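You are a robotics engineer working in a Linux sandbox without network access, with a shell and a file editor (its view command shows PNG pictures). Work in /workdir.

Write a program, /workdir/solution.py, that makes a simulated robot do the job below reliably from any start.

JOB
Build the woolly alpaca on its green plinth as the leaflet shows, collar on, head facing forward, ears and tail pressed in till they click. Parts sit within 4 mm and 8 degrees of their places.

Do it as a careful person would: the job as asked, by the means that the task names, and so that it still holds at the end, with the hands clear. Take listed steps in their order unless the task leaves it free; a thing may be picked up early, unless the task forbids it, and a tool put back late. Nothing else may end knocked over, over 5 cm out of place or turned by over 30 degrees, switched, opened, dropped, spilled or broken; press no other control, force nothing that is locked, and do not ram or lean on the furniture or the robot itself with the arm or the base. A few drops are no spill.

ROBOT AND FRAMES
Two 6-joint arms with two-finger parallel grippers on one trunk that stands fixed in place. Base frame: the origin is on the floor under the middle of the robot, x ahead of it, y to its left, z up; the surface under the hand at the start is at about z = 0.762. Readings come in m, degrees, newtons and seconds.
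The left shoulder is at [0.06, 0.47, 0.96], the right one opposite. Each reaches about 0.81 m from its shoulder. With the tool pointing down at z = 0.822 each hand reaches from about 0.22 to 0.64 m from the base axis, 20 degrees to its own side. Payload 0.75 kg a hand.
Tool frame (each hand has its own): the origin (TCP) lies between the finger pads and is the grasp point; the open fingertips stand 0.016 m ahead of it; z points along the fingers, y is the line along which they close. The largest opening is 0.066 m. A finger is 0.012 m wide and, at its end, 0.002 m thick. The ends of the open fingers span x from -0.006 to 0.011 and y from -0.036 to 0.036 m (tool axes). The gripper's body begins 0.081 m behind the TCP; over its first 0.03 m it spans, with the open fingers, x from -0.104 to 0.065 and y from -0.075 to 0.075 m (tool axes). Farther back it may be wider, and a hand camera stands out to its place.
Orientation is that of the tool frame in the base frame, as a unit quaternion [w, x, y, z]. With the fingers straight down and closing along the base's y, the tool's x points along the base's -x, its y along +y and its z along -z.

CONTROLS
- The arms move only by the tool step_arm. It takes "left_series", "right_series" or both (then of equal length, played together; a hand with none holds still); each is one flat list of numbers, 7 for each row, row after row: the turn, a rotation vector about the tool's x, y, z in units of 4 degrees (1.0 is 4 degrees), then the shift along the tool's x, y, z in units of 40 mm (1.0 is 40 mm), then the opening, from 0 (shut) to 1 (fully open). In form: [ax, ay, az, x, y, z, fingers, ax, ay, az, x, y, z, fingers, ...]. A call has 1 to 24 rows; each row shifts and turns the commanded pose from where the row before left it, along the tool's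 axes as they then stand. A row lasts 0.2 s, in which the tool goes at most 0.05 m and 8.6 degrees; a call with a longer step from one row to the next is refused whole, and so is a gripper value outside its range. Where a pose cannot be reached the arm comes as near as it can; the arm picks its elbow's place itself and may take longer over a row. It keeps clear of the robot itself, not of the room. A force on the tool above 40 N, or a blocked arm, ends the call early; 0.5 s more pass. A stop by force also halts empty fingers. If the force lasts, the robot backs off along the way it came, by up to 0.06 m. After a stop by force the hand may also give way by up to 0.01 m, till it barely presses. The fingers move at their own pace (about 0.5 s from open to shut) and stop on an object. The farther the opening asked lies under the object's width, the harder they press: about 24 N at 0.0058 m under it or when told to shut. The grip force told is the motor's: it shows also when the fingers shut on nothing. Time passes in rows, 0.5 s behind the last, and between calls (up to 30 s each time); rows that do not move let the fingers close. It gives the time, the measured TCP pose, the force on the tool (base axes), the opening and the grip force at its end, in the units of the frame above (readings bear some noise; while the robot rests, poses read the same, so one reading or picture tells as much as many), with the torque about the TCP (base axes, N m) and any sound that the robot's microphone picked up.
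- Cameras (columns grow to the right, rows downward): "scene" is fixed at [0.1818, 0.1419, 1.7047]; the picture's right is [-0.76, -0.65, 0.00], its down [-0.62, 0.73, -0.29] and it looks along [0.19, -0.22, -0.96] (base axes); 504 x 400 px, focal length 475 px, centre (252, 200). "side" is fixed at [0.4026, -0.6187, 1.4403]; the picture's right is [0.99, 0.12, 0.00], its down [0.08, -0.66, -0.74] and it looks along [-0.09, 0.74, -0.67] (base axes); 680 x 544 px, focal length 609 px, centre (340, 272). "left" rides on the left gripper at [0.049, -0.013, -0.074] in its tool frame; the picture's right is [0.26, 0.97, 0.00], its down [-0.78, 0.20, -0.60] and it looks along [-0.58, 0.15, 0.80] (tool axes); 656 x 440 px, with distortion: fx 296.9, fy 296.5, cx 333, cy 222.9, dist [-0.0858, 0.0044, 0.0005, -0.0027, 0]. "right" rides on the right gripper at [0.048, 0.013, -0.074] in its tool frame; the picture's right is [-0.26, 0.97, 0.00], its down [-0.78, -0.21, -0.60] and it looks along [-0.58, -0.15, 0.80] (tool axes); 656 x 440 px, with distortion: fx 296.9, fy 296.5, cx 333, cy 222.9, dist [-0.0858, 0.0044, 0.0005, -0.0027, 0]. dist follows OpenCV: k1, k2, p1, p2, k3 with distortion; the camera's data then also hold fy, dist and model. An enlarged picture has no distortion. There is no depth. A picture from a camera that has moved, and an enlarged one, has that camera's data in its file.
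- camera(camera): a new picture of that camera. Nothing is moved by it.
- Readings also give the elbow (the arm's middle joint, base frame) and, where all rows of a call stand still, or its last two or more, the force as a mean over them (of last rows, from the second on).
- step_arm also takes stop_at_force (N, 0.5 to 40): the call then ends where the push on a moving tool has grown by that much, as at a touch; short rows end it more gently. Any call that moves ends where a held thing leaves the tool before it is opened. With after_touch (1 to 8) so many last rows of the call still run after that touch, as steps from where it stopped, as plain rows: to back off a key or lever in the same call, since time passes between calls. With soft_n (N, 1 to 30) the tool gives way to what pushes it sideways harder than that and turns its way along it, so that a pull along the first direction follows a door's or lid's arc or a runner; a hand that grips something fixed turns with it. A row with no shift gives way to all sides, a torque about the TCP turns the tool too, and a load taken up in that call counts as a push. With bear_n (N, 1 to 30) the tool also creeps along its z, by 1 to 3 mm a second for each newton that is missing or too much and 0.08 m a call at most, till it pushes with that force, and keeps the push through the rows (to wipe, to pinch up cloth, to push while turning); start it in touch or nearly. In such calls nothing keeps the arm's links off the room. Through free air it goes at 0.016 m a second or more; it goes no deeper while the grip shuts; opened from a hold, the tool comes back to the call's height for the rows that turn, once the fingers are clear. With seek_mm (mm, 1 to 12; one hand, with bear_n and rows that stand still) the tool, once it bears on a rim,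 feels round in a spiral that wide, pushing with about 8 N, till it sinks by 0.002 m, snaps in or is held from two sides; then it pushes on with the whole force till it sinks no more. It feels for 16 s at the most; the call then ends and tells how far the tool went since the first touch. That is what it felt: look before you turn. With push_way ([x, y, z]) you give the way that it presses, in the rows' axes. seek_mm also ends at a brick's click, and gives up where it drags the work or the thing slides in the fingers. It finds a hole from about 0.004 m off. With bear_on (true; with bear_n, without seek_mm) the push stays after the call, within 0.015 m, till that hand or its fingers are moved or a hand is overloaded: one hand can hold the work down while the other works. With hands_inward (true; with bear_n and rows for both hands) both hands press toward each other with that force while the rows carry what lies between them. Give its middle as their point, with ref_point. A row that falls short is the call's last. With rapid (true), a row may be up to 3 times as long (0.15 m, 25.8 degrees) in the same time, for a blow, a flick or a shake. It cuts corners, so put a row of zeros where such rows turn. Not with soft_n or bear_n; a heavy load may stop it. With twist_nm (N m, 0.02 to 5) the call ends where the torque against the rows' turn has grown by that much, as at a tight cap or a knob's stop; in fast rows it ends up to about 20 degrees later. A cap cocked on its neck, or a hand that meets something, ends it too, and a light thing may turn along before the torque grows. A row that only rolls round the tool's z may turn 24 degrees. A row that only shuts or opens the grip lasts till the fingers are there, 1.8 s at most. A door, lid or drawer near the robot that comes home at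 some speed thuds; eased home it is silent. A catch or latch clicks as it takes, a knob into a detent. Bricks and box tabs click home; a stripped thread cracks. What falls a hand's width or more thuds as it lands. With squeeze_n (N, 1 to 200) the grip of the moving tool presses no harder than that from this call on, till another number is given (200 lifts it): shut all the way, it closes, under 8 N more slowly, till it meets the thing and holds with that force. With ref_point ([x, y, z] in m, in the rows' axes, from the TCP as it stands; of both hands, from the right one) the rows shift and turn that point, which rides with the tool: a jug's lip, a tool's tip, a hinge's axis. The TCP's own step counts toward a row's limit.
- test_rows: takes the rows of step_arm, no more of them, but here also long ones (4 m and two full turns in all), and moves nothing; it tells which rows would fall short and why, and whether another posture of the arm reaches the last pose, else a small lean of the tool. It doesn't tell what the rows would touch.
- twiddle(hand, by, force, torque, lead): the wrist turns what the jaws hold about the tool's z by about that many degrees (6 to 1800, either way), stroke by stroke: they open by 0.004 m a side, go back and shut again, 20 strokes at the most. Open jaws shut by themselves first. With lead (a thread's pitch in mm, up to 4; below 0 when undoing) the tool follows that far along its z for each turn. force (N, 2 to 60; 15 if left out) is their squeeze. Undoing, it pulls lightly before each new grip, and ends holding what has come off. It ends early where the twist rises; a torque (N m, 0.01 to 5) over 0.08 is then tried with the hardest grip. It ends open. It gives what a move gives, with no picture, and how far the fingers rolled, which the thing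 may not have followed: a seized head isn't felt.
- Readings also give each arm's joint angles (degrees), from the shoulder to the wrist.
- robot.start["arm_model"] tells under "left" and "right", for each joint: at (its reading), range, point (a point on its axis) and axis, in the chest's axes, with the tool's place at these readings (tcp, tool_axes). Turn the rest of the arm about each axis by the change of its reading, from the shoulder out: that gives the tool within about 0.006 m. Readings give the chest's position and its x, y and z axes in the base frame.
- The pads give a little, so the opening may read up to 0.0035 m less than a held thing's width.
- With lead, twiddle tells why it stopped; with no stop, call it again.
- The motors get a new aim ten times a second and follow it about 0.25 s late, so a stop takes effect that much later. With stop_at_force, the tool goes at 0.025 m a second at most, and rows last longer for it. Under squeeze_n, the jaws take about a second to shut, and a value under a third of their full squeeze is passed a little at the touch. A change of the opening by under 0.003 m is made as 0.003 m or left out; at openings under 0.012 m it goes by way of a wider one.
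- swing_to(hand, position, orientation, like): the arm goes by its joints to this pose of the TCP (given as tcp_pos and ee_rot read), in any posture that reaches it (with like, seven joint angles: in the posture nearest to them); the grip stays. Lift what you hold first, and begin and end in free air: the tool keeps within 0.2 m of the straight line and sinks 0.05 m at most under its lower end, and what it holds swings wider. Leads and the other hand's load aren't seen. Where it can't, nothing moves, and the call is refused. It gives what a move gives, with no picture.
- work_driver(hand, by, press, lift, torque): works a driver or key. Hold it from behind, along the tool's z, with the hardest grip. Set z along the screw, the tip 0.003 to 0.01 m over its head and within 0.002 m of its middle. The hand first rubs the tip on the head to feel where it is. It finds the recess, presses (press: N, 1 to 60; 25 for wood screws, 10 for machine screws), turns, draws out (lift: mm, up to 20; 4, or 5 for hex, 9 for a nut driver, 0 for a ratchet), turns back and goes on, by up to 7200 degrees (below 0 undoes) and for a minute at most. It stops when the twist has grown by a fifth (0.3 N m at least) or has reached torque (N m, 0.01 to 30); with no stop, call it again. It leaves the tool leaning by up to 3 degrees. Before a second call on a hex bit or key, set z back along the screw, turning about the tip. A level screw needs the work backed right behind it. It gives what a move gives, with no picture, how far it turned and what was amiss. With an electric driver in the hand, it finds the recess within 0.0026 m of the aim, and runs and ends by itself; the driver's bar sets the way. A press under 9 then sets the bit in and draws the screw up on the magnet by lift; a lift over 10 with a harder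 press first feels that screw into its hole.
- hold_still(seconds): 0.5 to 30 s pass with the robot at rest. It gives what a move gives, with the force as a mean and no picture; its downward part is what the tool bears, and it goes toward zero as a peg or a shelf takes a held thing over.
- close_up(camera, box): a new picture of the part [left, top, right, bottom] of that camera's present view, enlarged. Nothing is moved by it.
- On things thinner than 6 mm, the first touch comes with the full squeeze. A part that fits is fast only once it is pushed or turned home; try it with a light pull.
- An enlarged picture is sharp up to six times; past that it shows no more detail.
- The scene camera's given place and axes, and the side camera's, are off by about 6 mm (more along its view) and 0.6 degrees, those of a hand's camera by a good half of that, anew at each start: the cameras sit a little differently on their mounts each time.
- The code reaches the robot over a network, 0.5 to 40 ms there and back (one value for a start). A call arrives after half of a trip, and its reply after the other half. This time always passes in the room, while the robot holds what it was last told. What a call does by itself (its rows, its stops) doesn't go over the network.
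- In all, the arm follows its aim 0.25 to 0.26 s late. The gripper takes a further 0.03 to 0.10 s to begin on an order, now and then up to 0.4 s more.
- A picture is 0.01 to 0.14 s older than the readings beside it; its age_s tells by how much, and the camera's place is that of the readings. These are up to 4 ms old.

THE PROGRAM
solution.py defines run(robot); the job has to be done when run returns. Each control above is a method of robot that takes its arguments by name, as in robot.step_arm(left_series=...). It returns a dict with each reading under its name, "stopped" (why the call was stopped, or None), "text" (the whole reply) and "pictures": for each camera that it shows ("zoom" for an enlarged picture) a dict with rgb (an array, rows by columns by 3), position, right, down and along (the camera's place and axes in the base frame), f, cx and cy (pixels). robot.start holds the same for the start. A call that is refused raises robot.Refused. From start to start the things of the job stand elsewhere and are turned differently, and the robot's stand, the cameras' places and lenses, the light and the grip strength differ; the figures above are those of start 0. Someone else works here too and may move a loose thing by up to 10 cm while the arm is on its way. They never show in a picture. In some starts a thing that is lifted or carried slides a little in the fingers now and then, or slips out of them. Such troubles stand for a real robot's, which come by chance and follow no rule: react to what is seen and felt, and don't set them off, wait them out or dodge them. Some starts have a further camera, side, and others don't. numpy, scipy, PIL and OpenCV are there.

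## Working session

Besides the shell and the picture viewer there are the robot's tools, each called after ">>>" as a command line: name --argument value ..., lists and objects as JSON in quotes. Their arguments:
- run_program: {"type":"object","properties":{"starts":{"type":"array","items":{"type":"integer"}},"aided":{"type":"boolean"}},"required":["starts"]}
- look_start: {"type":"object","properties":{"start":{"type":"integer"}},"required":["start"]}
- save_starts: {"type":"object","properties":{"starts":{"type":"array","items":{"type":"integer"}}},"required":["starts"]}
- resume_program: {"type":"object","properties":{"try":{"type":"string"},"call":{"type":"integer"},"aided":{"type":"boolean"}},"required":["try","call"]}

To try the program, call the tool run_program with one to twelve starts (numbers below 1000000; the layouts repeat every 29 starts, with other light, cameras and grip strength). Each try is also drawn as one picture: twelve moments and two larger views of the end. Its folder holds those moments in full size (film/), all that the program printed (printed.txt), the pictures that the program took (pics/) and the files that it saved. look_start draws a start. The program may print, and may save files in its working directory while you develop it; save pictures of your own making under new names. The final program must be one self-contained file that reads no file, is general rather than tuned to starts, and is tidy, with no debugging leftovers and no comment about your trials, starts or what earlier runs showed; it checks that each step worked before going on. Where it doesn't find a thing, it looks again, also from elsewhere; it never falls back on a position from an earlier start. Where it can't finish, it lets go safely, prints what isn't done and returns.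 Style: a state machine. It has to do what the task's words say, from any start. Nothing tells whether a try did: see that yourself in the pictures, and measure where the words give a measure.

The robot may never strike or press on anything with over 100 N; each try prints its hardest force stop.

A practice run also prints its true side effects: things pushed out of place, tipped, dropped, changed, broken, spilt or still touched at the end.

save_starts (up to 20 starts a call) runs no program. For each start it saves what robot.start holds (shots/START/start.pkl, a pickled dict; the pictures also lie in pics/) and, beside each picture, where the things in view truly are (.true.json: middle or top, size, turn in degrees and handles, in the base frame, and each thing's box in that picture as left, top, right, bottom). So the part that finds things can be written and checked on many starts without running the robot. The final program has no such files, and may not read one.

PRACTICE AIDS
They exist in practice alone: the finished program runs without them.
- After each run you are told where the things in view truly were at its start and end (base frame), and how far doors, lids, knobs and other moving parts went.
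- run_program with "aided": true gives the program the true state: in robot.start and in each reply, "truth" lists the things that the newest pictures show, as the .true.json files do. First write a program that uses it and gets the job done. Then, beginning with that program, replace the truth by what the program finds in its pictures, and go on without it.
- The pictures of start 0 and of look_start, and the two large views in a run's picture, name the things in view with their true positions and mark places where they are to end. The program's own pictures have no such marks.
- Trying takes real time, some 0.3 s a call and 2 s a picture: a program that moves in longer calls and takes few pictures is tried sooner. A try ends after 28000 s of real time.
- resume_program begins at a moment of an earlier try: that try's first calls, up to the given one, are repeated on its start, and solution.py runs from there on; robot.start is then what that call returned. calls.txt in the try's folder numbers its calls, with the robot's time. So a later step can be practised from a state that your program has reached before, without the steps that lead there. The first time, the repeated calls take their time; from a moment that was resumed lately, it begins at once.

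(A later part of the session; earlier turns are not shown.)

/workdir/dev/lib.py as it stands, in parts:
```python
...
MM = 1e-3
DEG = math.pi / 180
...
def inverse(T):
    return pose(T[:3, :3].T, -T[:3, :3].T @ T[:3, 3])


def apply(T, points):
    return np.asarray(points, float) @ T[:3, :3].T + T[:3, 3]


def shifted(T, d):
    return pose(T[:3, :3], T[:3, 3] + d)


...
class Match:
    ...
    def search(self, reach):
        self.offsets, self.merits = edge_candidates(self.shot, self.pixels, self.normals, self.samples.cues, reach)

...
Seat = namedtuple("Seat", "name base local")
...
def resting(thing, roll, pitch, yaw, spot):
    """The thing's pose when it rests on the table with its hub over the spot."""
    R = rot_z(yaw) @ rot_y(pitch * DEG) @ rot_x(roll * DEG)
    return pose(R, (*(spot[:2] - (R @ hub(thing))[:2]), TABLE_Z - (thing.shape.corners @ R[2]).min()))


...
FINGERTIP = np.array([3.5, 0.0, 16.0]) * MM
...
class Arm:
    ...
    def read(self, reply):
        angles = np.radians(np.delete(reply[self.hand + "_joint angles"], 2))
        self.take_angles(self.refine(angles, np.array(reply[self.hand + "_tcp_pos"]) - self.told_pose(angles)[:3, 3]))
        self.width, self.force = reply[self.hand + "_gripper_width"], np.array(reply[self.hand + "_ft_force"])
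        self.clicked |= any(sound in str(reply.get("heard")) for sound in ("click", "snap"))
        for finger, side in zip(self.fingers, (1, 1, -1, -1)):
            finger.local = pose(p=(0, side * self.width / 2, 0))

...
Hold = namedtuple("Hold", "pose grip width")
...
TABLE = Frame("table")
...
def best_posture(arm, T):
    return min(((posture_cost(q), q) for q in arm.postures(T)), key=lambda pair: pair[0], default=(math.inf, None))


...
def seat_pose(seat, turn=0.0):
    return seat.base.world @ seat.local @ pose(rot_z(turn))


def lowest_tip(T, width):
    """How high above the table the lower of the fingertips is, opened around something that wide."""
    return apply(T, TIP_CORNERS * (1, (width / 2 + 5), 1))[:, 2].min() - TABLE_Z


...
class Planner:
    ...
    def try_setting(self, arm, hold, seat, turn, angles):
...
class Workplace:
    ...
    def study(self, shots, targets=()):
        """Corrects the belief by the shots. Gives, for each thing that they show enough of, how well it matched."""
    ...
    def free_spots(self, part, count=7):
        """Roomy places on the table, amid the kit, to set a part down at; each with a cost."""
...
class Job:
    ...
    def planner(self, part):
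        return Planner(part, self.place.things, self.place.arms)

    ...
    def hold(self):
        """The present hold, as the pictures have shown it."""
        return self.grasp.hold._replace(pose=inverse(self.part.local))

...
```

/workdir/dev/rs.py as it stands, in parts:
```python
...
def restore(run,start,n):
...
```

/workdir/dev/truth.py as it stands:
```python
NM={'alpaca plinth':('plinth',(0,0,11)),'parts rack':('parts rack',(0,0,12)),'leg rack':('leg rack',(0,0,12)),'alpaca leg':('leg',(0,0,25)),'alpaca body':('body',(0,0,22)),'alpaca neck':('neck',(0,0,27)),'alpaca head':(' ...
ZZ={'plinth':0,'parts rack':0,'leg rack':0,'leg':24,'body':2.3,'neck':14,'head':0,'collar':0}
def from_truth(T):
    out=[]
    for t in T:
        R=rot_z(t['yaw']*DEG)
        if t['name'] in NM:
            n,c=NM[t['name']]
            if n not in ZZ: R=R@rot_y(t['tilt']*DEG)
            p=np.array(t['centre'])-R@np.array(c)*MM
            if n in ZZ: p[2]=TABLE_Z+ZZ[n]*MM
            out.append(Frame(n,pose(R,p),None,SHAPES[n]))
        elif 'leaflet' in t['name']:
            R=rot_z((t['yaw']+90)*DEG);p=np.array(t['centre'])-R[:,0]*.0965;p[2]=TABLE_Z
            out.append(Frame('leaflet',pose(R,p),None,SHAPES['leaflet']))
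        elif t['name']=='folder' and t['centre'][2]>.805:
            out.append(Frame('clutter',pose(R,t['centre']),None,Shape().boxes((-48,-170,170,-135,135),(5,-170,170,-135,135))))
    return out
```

```bash
cd /workdir && f(){ awk -F'[][]' "\$2>=$2 && \$2<=$3" runs/017_start$1/trace.txt | cut -c1-230 | grep -v '   n '; }; f 21 60 90 | grep -v "settle\|travel"; f 21 491 522 | grep -v "settle\|travel"; python3 dev/sh.py 17_20:42,45,46,541,543,549 ; cat dev/sh.py
```

```text
[60] == TAKE
[61] grip 0.00 11.90
[67] study [67] *leg=0.85 [-0.8  0.3  0.5 -0.6  1.5 -0. ] 0.1s
[67] == CARRY
[69] == ALIGN
[71] study [70, 71] *plinth=0.22 *leg=0.87 [ 0.2  8.7 -0.   0.   0.  -1.3] [-0.8 -0.5  0.5 -0.2 -0.1 -0. ] 0.7s
[72] == SURVEY
[88] study [88] *plinth=0.97 *body=0.85 *leg rack=0.92 *parts rack=0.88 *head=0.96 *collar=0.85 *neck=0.86 *tail=0.63 *ear=0.39 *ear=0.76 [  0.9   6.8   0.   -0.    0.  -13.1] [-0.   0.4  0.   0.  -0.   0.1] 1.0s
[88] socket ear False
[88] locate ear 3 0.68 True [ 416. -145.  768.] tilt 90
[88] == CARRY
[90] == ALIGN
[491] study [490, 491] *plinth=0.85 *head=0.95 tail=0.53 [ 0.1  0.9 -0.   0.   0.   0.1] [ 0.3  1.4 -0.4 -2.1  0.4 -0.2] 0.1s
[491] RESULT head True [ 0.5 -0.1 -0.4] 2.14 click False misses 0
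[491] == CHOOSE
[491] PLAN ear right to table [371. -86. 768.] tilt 89 open 62 w 40 4.9s
[491] == REACH
[494] study [494] *ear=0.79 [ 5.1 -0.8  0.   0.  -0.   0.9] 0.2s
[498] study [498] *ear=0.89 [ 0.   0.1  0.  -0.  -0.   0.1] 0.0s
[501] == TAKE
[502] grip 0.00 38.60
[506] study [506] *ear=0.94 [ 0.4 -0.   1.3  0.6 -0.1  0.1] 0.0s
[506] == CARRY
[508] == ALIGN
[509] study [509] *ear=0.93 [-0.  -0.1  0.1 -0.  -0.1 -0.1] 0.0s
[511] == INSERT
[515] == RELEASE
[516] grip 50.00 50.20
[519] == CHECK
[520] study [520] *ear=0.92 [  0.2   0.4   0.  -13.    7.6  -0.6] 0.0s
[520] == CHOOSE
[520] PLAN ear left to ear [ -5. -10.  32.] tilt 75 open 34 w 12 1.7s
[520] == REACH
import sys,glob,cv2,numpy as np,os
def sheet(ims,cols,w=500,h=400,out='/workdir/m.png',labels=None):
    T=[]
    for k,i in enumerate(ims):
        s=min(w/i.shape[1],h/i.shape[0]);i=cv2.resize(i,None,fx=s,fy=s,interpolation=cv2.INTER_AREA if s<1 else cv2.INTER_CUBIC)[:h,:w]
        t=np.zeros((h,w,3),np.uint8);t[:i.shape[0],:i.shape[1]]=i
        if labels: cv2.putText(t,str(labels[k]),(3,13),0,0.5,(0,255,255),1,cv2.LINE_AA)
        T.append(t)
    while len(T)%cols:T.append(T[0]*0)
    cv2.imwrite(out,np.vstack([np.hstack(T[r:r+cols]) for r in range(0,len(T),cols)]))
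# usage: sh.py 014_start4:375,376 014_start19:...
ims=[];L=[]
if os.path.exists("/workdir/m.png"): os.remove("/workdir/m.png")
for a in sys.argv[1:]:
    d,ns=a.split(':');r,s=d.split('_')
    for n in ns.split(','):
        ims.append(cv2.imread(f'/workdir/runs/{int(r):03d}_start{s}/ov/{int(n):04d}.jpg'));L.append(s+':'+n)
c=1 if len(ims)==1 else 2 if len(ims)<=4 else 3
w={1:1100,2:656,3:500}[c]
sheet(ims,c,w,int(w*.68),labels=L)[ WARN:0@0.016] global loadsave.cpp:275 findDecoder imread_('/workdir/runs/017_start20/ov/0046.jpg'): can't open/read file: check file path/integrity
Traceback (most recent call last):
  File "/workdir/dev/sh.py", line 20, in <module>
    sheet(ims,c,w,int(w*.68),labels=L)
    ~~~~~^^^^^^^^^^^^^^^^^^^^^^^^^^^^^
  File "/workdir/dev/sh.py", line 5, in sheet
    s=min(w/i.shape[1],h/i.shape[0]);i=cv2.resize(i,None,fx=s,fy=s,interpolation=cv2.INTER_AREA if s<1 else cv2.INTER_CUBIC)[:h,:w]
            ^^^^^^^
AttributeError: 'NoneType' object has no attribute 'shape'
```

View /workdir/m.png

```text
The path /workdir/m.png does not exist. Please provide a valid path.
```

```bash
cd /workdir && cp runs/017_start20/pics/046_zoom.png /tmp/x.png; python3 -c "
import cv2;cv2.imwrite('/workdir/runs/017_start20/ov/0046.jpg',cv2.imread('/tmp/x.png'))"; python3 dev/sh.py 17_20:42,45,46,541,543,549
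```

```text
cp: cannot stat 'runs/017_start20/pics/046_zoom.png': No such file or directory
[ WARN:0@0.013] global loadsave.cpp:275 findDecoder imread_('/tmp/x.png'): can't open/read file: check file path/integrity
Traceback (most recent call last):
  File "<string>", line 2, in <module>
    import cv2;cv2.imwrite('/workdir/runs/017_start20/ov/0046.jpg',cv2.imread('/tmp/x.png'))
               ~~~~~~~~~~~^^^^^^^^^^^^^^^^^^^^^^^^^^^^^^^^^^^^^^^^^^^^^^^^^^^^^^^^^^^^^^^^^^
cv2.error: OpenCV(4.12.0) /io/opencv/modules/imgcodecs/src/loadsave.cpp:1146: error: (-215:Assertion failed) !_img.empty() in function 'imwrite'

[ WARN:0@0.018] global loadsave.cpp:275 findDecoder imread_('/workdir/runs/017_start20/ov/0046.jpg'): can't open/read file: check file path/integrity
Traceback (most recent call last):
  File "/workdir/dev/sh.py", line 20, in <module>
    sheet(ims,c,w,int(w*.68),labels=L)
    ~~~~~^^^^^^^^^^^^^^^^^^^^^^^^^^^^^
  File "/workdir/dev/sh.py", line 5, in sheet
    s=min(w/i.shape[1],h/i.shape[0]);i=cv2.resize(i,None,fx=s,fy=s,interpolation=cv2.INTER_AREA if s<1 else cv2.INTER_CUBIC)[:h,:w]
            ^^^^^^^
AttributeError: 'NoneType' object has no attribute 'shape'
```

View /workdir/m.png

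```text
The path /workdir/m.png does not exist. Please provide a valid path.
```

```bash
cd /workdir && ls runs/017_start20/pics | sed -n 1,60p | tr '\n' ' '; ls runs/017_start20/pics | wc -l; python3 dev/sh.py 17_20:42,45,539,541,543,549; du -sh runs; df -h /workdir | tail -1
```

```text
000_left.json 000_left.png 000_right.json 000_right.png 000_scene.json 000_scene.png 000_side.json 000_side.png 004_scene.json 004_scene.png 005_zoom.json 005_zoom.png 006_zoom.json 006_zoom.png 007_zoom.json 007_zoom.png 008_zoom.json 008_zoom.png 009_zoom.json 009_zoom.png 010_zoom.json 010_zoom.png 011_zoom.json 011_zoom.png 012_zoom.json 012_zoom.png 013_zoom.json 013_zoom.png 014_zoom.json 014_zoom.png 015_zoom.json 015_zoom.png 016_zoom.json 016_zoom.png 017_zoom.json 017_zoom.png 020_left.json 020_left.png 022_left.json 022_left.png 025_left.json 025_left.png 027_left.json 027_left.png 030_left.json 030_left.png 032_left.json 032_left.png 036_right.json 036_right.png 039_right.json 039_right.png 041_right.json 041_right.png 044_right.json 044_right.png 046_right.json 046_right.png 051_zoom.json 051_zoom.png 700
3.4G	runs
/dev/vda        252G  5.0G   77G   7% /
```

View /workdir/m.png

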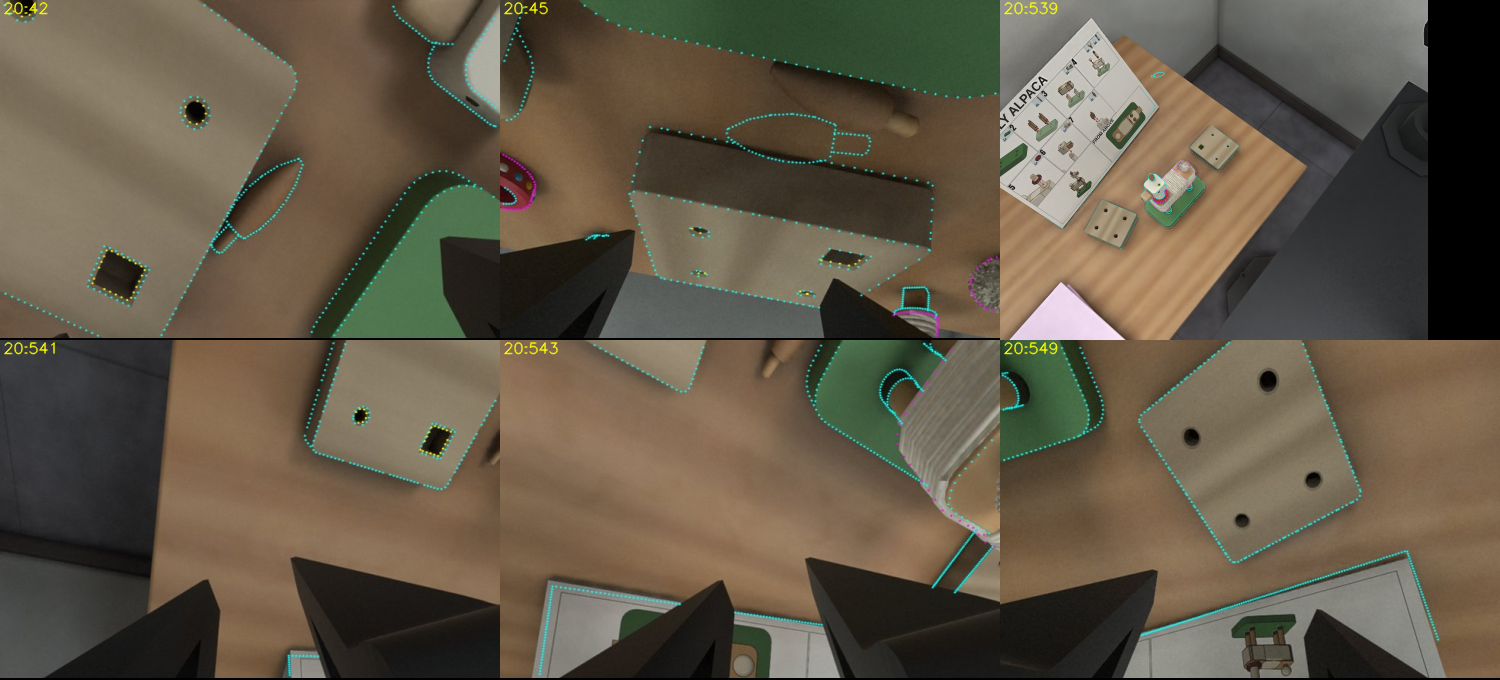

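```bash
cd /workdir && cat > /tmp/a.py <<'EOF'
exec(open('/workdir/dev/rs.py').read())
job,w,shots,T=restore(17,26,527);w.study(shots,T);p=T[0];arm=w.arms[1]
P=job.planner(p);hold=Hold(inverse(p.local),np.array((0,0,10))*MM,40.)
print(p.local, 'tip in part',apply(hold.pose,FINGERTIP)/MM)
for c,spot in w.free_spots(p,12)[:2]:
  for yaw in (0,90,180,270):
    seat=Seat('table',TABLE,resting(p,0,90,yaw*DEG,spot))
    o=[]
    for turn in np.arange(24)*15*DEG:
        Tt=shifted(seat_pose(seat,turn)@hold.pose,P.give);c,a=best_posture(arm,Tt)
        if c<8 and Tt[2,2]<-.8: o.append((round(lowest_tip(Tt,40)/MM,1),round(P.try_setting(arm,hold,seat,turn,a)[0],1)))
    print(spot,yaw,o)
EOF
python3 /tmp/a.py
echo tip grips; grep -h -A8 "== PRESS" runs/01[4-7]*/trace.txt | grep "grip 0.00" | awk '{print $4}' | sort -n | tr '\n' ' '
echo; echo low non-target; cat runs/01[4-7]*/trace.txt | grep "study" | grep -oP " (?<!\*)(plinth|body|head|neck|collar|leg|tail|ear|leg rack|parts rack)=0\.[0-3]\d" | sed 's/=0\.\(.\).*/ .\1/' | sort | uniq -c
```

```text
[[-0.   -0.98 -0.21  0.  ]
 [-0.05  0.21 -0.98  0.01]
 [ 1.    0.01 -0.05  0.01]
 [ 0.    0.    0.    1.  ]] tip in part [ 8.24 -1.51  9.44]
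[ 0.48 -0.07  0.77] 0 [(np.float64(-0.9), inf), (np.float64(-3.5), inf), (np.float64(-5.4), np.float64(0.8))]
[ 0.48 -0.07  0.77] 90 [(np.float64(-0.9), inf), (np.float64(-1.6), inf), (np.float64(-0.2), inf)]
[ 0.48 -0.07  0.77] 180 [(np.float64(-0.9), inf), (np.float64(-1.6), np.float64(2.2)), (np.float64(-0.2), 0.0)]
[ 0.48 -0.07  0.77] 270 [(np.float64(-0.9), inf), (np.float64(-3.5), inf), (np.float64(-5.4), inf)]
[ 0.4  -0.07  0.77] 0 [(np.float64(-0.9), np.float64(1.1)), (np.float64(-3.5), 0.0), (np.float64(-5.4), np.float64(0.1)), (np.float64(-0.2), np.float64(2.3))]
[ 0.4  -0.07  0.77] 90 [(np.float64(-0.9), 0.0), (np.float64(-3.5), np.float64(2.0)), (np.float64(-1.6), 0.0), (np.float64(-0.2), 0.0)]
[ 0.4  -0.07  0.77] 180 [(np.float64(-0.9), 0.0), (np.float64(-3.5), 0.0), (np.float64(-1.6), np.float64(0.0)), (np.float64(-0.2), 0.0)]
[ 0.4  -0.07  0.77] 270 [(np.float64(-0.9), 0.0), (np.float64(-3.5), 0.0), (np.float64(-5.4), np.float64(0.1)), (np.float64(-0.2), inf)]
tip grips
0.00 0.00 0.00 0.00 0.00 0.00 6.80 6.90 7.00 7.00 7.00 7.20 7.30 7.50 7.60 7.60 7.70 7.70 7.80 8.10 8.30 8.30 
low non-target
      1  body .0
      8  body .1
      3  body .2
      3  body .3
      5  collar .0
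      1  collar .1
      2  collar .3
      4  ear .0
      9  ear .1
     27  ear .2
     58  ear .3
      3  head .0
      1  head .1
      4  head .3
     10  leg .0
     15  leg .1
      4  leg .2
      5  leg .3
      4  leg rack .0
      5  leg rack .1
      3  leg rack .2
      4  leg rack .3
      5  neck .0
      2  neck .1
      2  neck .2
      1  neck .3
      8  parts rack .0
      3  parts rack .1
      2  parts rack .2
      9  parts rack .3
      9  plinth .0
      6  plinth .1
      2  plinth .2
      5  tail .1
      2  tail .2
      5  tail .3
```

```bash
cd /workdir && python3 - <<'EOF'
import glob,re
for f in sorted(glob.glob('runs/01[4-7]*/trace.txt')):
    L=open(f).read().split('\n');plan=''
    for i,l in enumerate(L):
        if 'PLAN' in l: plan=l
        if '== PRESS' in l and 'PLAN ear' in plan:
            seg=[]
            for m in L[i:]:
                seg.append(m)
                if 'RESULT' in m: break
            g=[m.split()[-1] for m in seg if 'grip 0.00' in m];F=[m.split()[2] for m in seg if '  n ' in m and m.split()[2] not in('0','None')]
            print(f.split('/')[1],l.split()[0],re.search(r'(left|right).*tilt (\S+)',plan).groups(),g,F[-1:] ,seg[-1].split('RESULT')[-1])
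EOF
echo; grep -H "study" runs/01[4-7]*/trace.txt | grep -P " (plinth|body|head|neck|collar|leg rack|parts rack)=0\.[01]\d" | cut -c6-150 | head -50
```

```text
014_start19 [608] ('right', '52') [] ['17']  ear False [0.3 0.2 1.5] 0.69 click False misses 0
014_start19 [636] ('left', '75') [] ['25']  ear False [ 0.  -0.1  0.2] 0.81 click False misses 0
014_start19 [657] ('left', '75') [] ['32']  ear True [ 0.1 -0.1  0.5] 0.54 click False misses 0
014_start19 [705] ('right', '90') [] ['21']  ear False [ 0.3 -0.2  0.6] 0.63 click False misses 0
014_start19 [728] ('left', '75') [] ['17']  ear False [ 0.2 -0.1  0.7] 0.85 click False misses 0
014_start19 [750] ('left', '75') [] ['32']  ear True [ 0.1 -0.   0.6] 0.83 click False misses 0
014_start4 [692] ('left', '75') [] ['21']  ear False [0.2 0.3 0.6] 0.36 click False misses 0
014_start4 [717] ('left', '75') [] ['21']  ear False [-0.  -0.1  0.6] 0.84 click False misses 0
014_start4 [737] ('left', '75') [] ['21']  ear True [-0.  -0.1  0.7] 0.62 click False misses 0
014_start4 [795] ('right', '68') [] ['21']  ear False [ 0.1 -0.3  0.5] 0.47 click False misses 0
014_start4 [817] ('left', '75') [] ['21']  ear False [ 0.2 -0.1  0.5] 0.64 click False misses 0
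014_start4 [836] ('left', '75') [] ['32']  ear True [ 0.3 -0.1  0.6] 0.84 click False misses 0
015_start0 [530] ('right', '90') ['7.00'] ['15']  ear True [-0.  0. -0.] 0.00 click True misses 0
015_start1 [527] ('right', '82') ['0.00'] ['15']  ear True [-0.  0.  0.] 0.00 click True misses 0
015_start3 [527] ('right', '75') ['7.80'] ['18']  ear True [ 0. -0. -0.] 0.00 click True misses 0
015_start3 [575] ('right', '-98') ['8.10'] ['18']  ear True [ 0. -0. -0.] 0.00 click True misses 0
015_start6 [514] ('right', '90') ['0.00'] ['15']  ear True [ 0. -0. -0.] 0.00 click True misses 0
016_start0 [563] ('right', '75') ['7.70'] ['15']  ear True [ 0. -0.  0.] 0.00 click True misses 0
016_start0 [615] ('right', '90') ['7.70'] ['15']  ear True [ 0. -0.  0.] 0.00 click True misses 0
016_start1 [499] ('right', '82') ['7.00'] ['15']  ear True [ 0. -0. -0.] 0.00 click True misses 0
016_start1 [550] ('right', '82') ['7.50'] ['15']  ear True [ 0. -0. -0.] 0.00 click True misses 0
016_start2 [617] ('right', '82') ['7.20'] ['15']  ear True [-0.  0.  0.] 0.00 click True misses 0
016_start5 [585] ('right', '75') ['0.00'] ['15']  ear True [-0.  0. -0.] 0.00 click True misses 0
016_start5 [635] ('left', '82') ['7.60'] ['18']  ear True [-0.  0. -0.] 0.00 click True misses 0
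016_start6 [533] ('right', '75') ['0.00'] ['15']  ear True [-0.  0. -0.] 0.00 click True misses 0
016_start7 [528] ('right', '98') ['8.30'] ['15']  ear True [ 0.  0. -0.] 0.00 click True misses 0
016_start7 [588] ('right', '-68') ['0.00'] ['15']  ear True [ 0.  0. -0.] 0.00 click True misses 0
016_start9 [495] ('right', '82') ['7.00'] ['15']  ear True [-0. -0.  0.] 0.00 click True misses 0
017_start2 [535] ('left', '75') ['0.00'] ['15']  ear True [0. 0. 0.] 0.00 click True misses 0
017_start2 [586] ('right', '82') ['7.20'] ['15']  ear True [0. 0. 0.] 0.00 click True misses 0
017_start20 [505] ('right', '82') ['7.30'] ['18']  ear True [-0.  0.  0.] 0.00 click True misses 0
017_start21 [559] ('left', '75') ['0.00'] ['15']  ear True [ 0. -0. -0.] 0.00 click True misses 0
017_start26 [496] ('left', '82') ['6.90'] ['18']  ear True [0. 0. 0.] 0.00 click True misses 0
017_start6 [452] ('right', '82') ['7.60'] ['18']  ear True [0. 0. 0.] 0.00 click True misses 0
017_start6 [536] ('right', '52') ['0.00'] ['30']  ear False [0.5 0.1 1.5] 1.01 click False misses 0
017_start6 [570] ('left', '52') ['7.00'] ['15']  ear True [0. 0. 0.] 0.00 click True misses 0
017_start8 [505] ('right', '75') ['6.80'] ['18']  ear True [ 0.  0. -0.] 0.00 click True misses 0
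017_start8 [558] ('right', '82') ['7.20'] ['18']  ear True [ 0.  0. -0.] 0.00 click True misses 0
017_start9 [498] ('left', '75') ['8.30'] ['15']  ear True [ 0. -0. -0.] 0.00 click True misses 0
017_start9 [588] ('left', '75') ['8.30'] ['15']  ear True [ 0. -0. -0.] 0.00 click True misses 0

014_start19/trace.txt:[18] study [18] plinth=0.11 body=0.04 leg rack=0.12 parts rack=0.37 head=0.31 neck=0.24 tail=0.19 ear=0.20 ear=0.37 leg=0.3
015_start1/trace.txt:[30] study [30] plinth=0.21 parts rack=0.25 neck=0.19 ear=0.36 leg=0.54 0.2s
015_start7/trace.txt:[17] study [17] plinth=0.08 body=0.37 leg rack=0.22 head=0.19 neck=0.35 leg=0.15 leg=0.01 leg=0.06 leg=0.15 0.2s
015_start8/trace.txt:[24] study [24] plinth=0.21 body=0.39 leg rack=0.06 parts rack=0.07 head=0.36 collar=0.14 neck=0.14 ear=0.13 leg=0.52 0.2s
015_start8/trace.txt:[30] study [30] plinth=0.04 body=0.11 leg rack=0.15 head=0.09 neck=0.23 leg=0.37 leg=0.16 leg=0.11 leg=0.17 0.1s
015_start8/trace.txt:[32] study [32] plinth=0.14 body=0.13 leg rack=0.17 head=0.07 neck=0.04 leg=0.21 leg=0.12 leg=0.05 leg=0.11 0.1s
015_start8/trace.txt:[34] study [34] plinth=0.06 body=0.21 leg rack=0.08 parts rack=0.04 head=0.09 collar=0.09 ear=0.10 leg=0.19 leg=0.11 0.1s
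015_start8/trace.txt:[37] study [37] leg rack=0.08 leg=0.32 leg=0.11 *leg=0.60 leg=0.09 [-1.8  5.9  6.9 -7.7  5.  -4.9] 0.3s
015_start8/trace.txt:[63] study [63] leg rack=0.10 leg=0.42 leg=0.02 leg=0.08 *leg=0.51 [ -2.1   5.2   8.7 -11.4   6.5  -5.6] 0.4s
015_start8/trace.txt:[83] study [83] leg rack=0.12 *leg=0.53 leg=0.05 leg=0.10 [ -5.1   3.2   8.5 -14.3   8.2  -4.8] 0.3s
015_start8/trace.txt:[112] study [112] plinth=0.13 body=0.13 parts rack=0.04 neck=0.08 0.0s
015_start8/trace.txt:[114] study [114] body=0.23 parts rack=0.13 tail=0.12 ear=0.09 0.0s
015_start8/trace.txt:[116] study [116] plinth=0.05 parts rack=0.34 collar=0.05 ear=0.11 0.0s
015_start8/trace.txt:[118] study [118] leg rack=0.02 *leg=0.53 leg=0.09 [ -5.1   3.8  -2.6 -12.6   6.2  -0.2] 0.2s
015_start8/trace.txt:[140] study [140] plinth=0.12 body=0.13 parts rack=0.05 neck=0.07 0.0s
015_start8/trace.txt:[144] study [144] body=0.16 parts rack=0.12 tail=0.12 ear=0.11 0.0s
015_start8/trace.txt:[150] study [150] plinth=0.05 parts rack=0.34 collar=0.05 ear=0.04 0.0s
015_start8/trace.txt:[181] study [181] body=0.17 parts rack=0.08 tail=0.14 ear=0.10 0.0s
015_start8/trace.txt:[183] study [183] plinth=0.10 body=0.13 parts rack=0.04 neck=0.06 0.0s
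015_start8/trace.txt:[185] study [185] plinth=0.05 parts rack=0.36 collar=0.05 ear=0.08 0.0s
015_start8/trace.txt:[219] study [219] body=0.20 parts rack=0.08 tail=0.14 ear=0.13 0.0s
015_start8/trace.txt:[221] study [221] plinth=0.14 body=0.12 parts rack=0.05 neck=0.08 0.1s
015_start8/trace.txt:[223] study [223] plinth=0.05 parts rack=0.36 collar=0.04 ear=0.07 0.0s
017_start2/trace.txt:[271] study [270, 271] *plinth=0.92 *body=0.86 parts rack=0.16 [ 0.  0.  0. -0.  0. -0.] [-0.1 -0.1 -0.1 -0.  -0.  -0. ] 0.2
017_start21/trace.txt:[46] study [46] plinth=0.02 *ear=0.70 [ 0.2  1.   0.  -0.  -0.   1.1] 0.2s
017_start21/trace.txt:[49] study [49] plinth=0.01 *ear=0.83 [-1.6  0.5  0.  -0.   0.  -1.6] 0.1s
```

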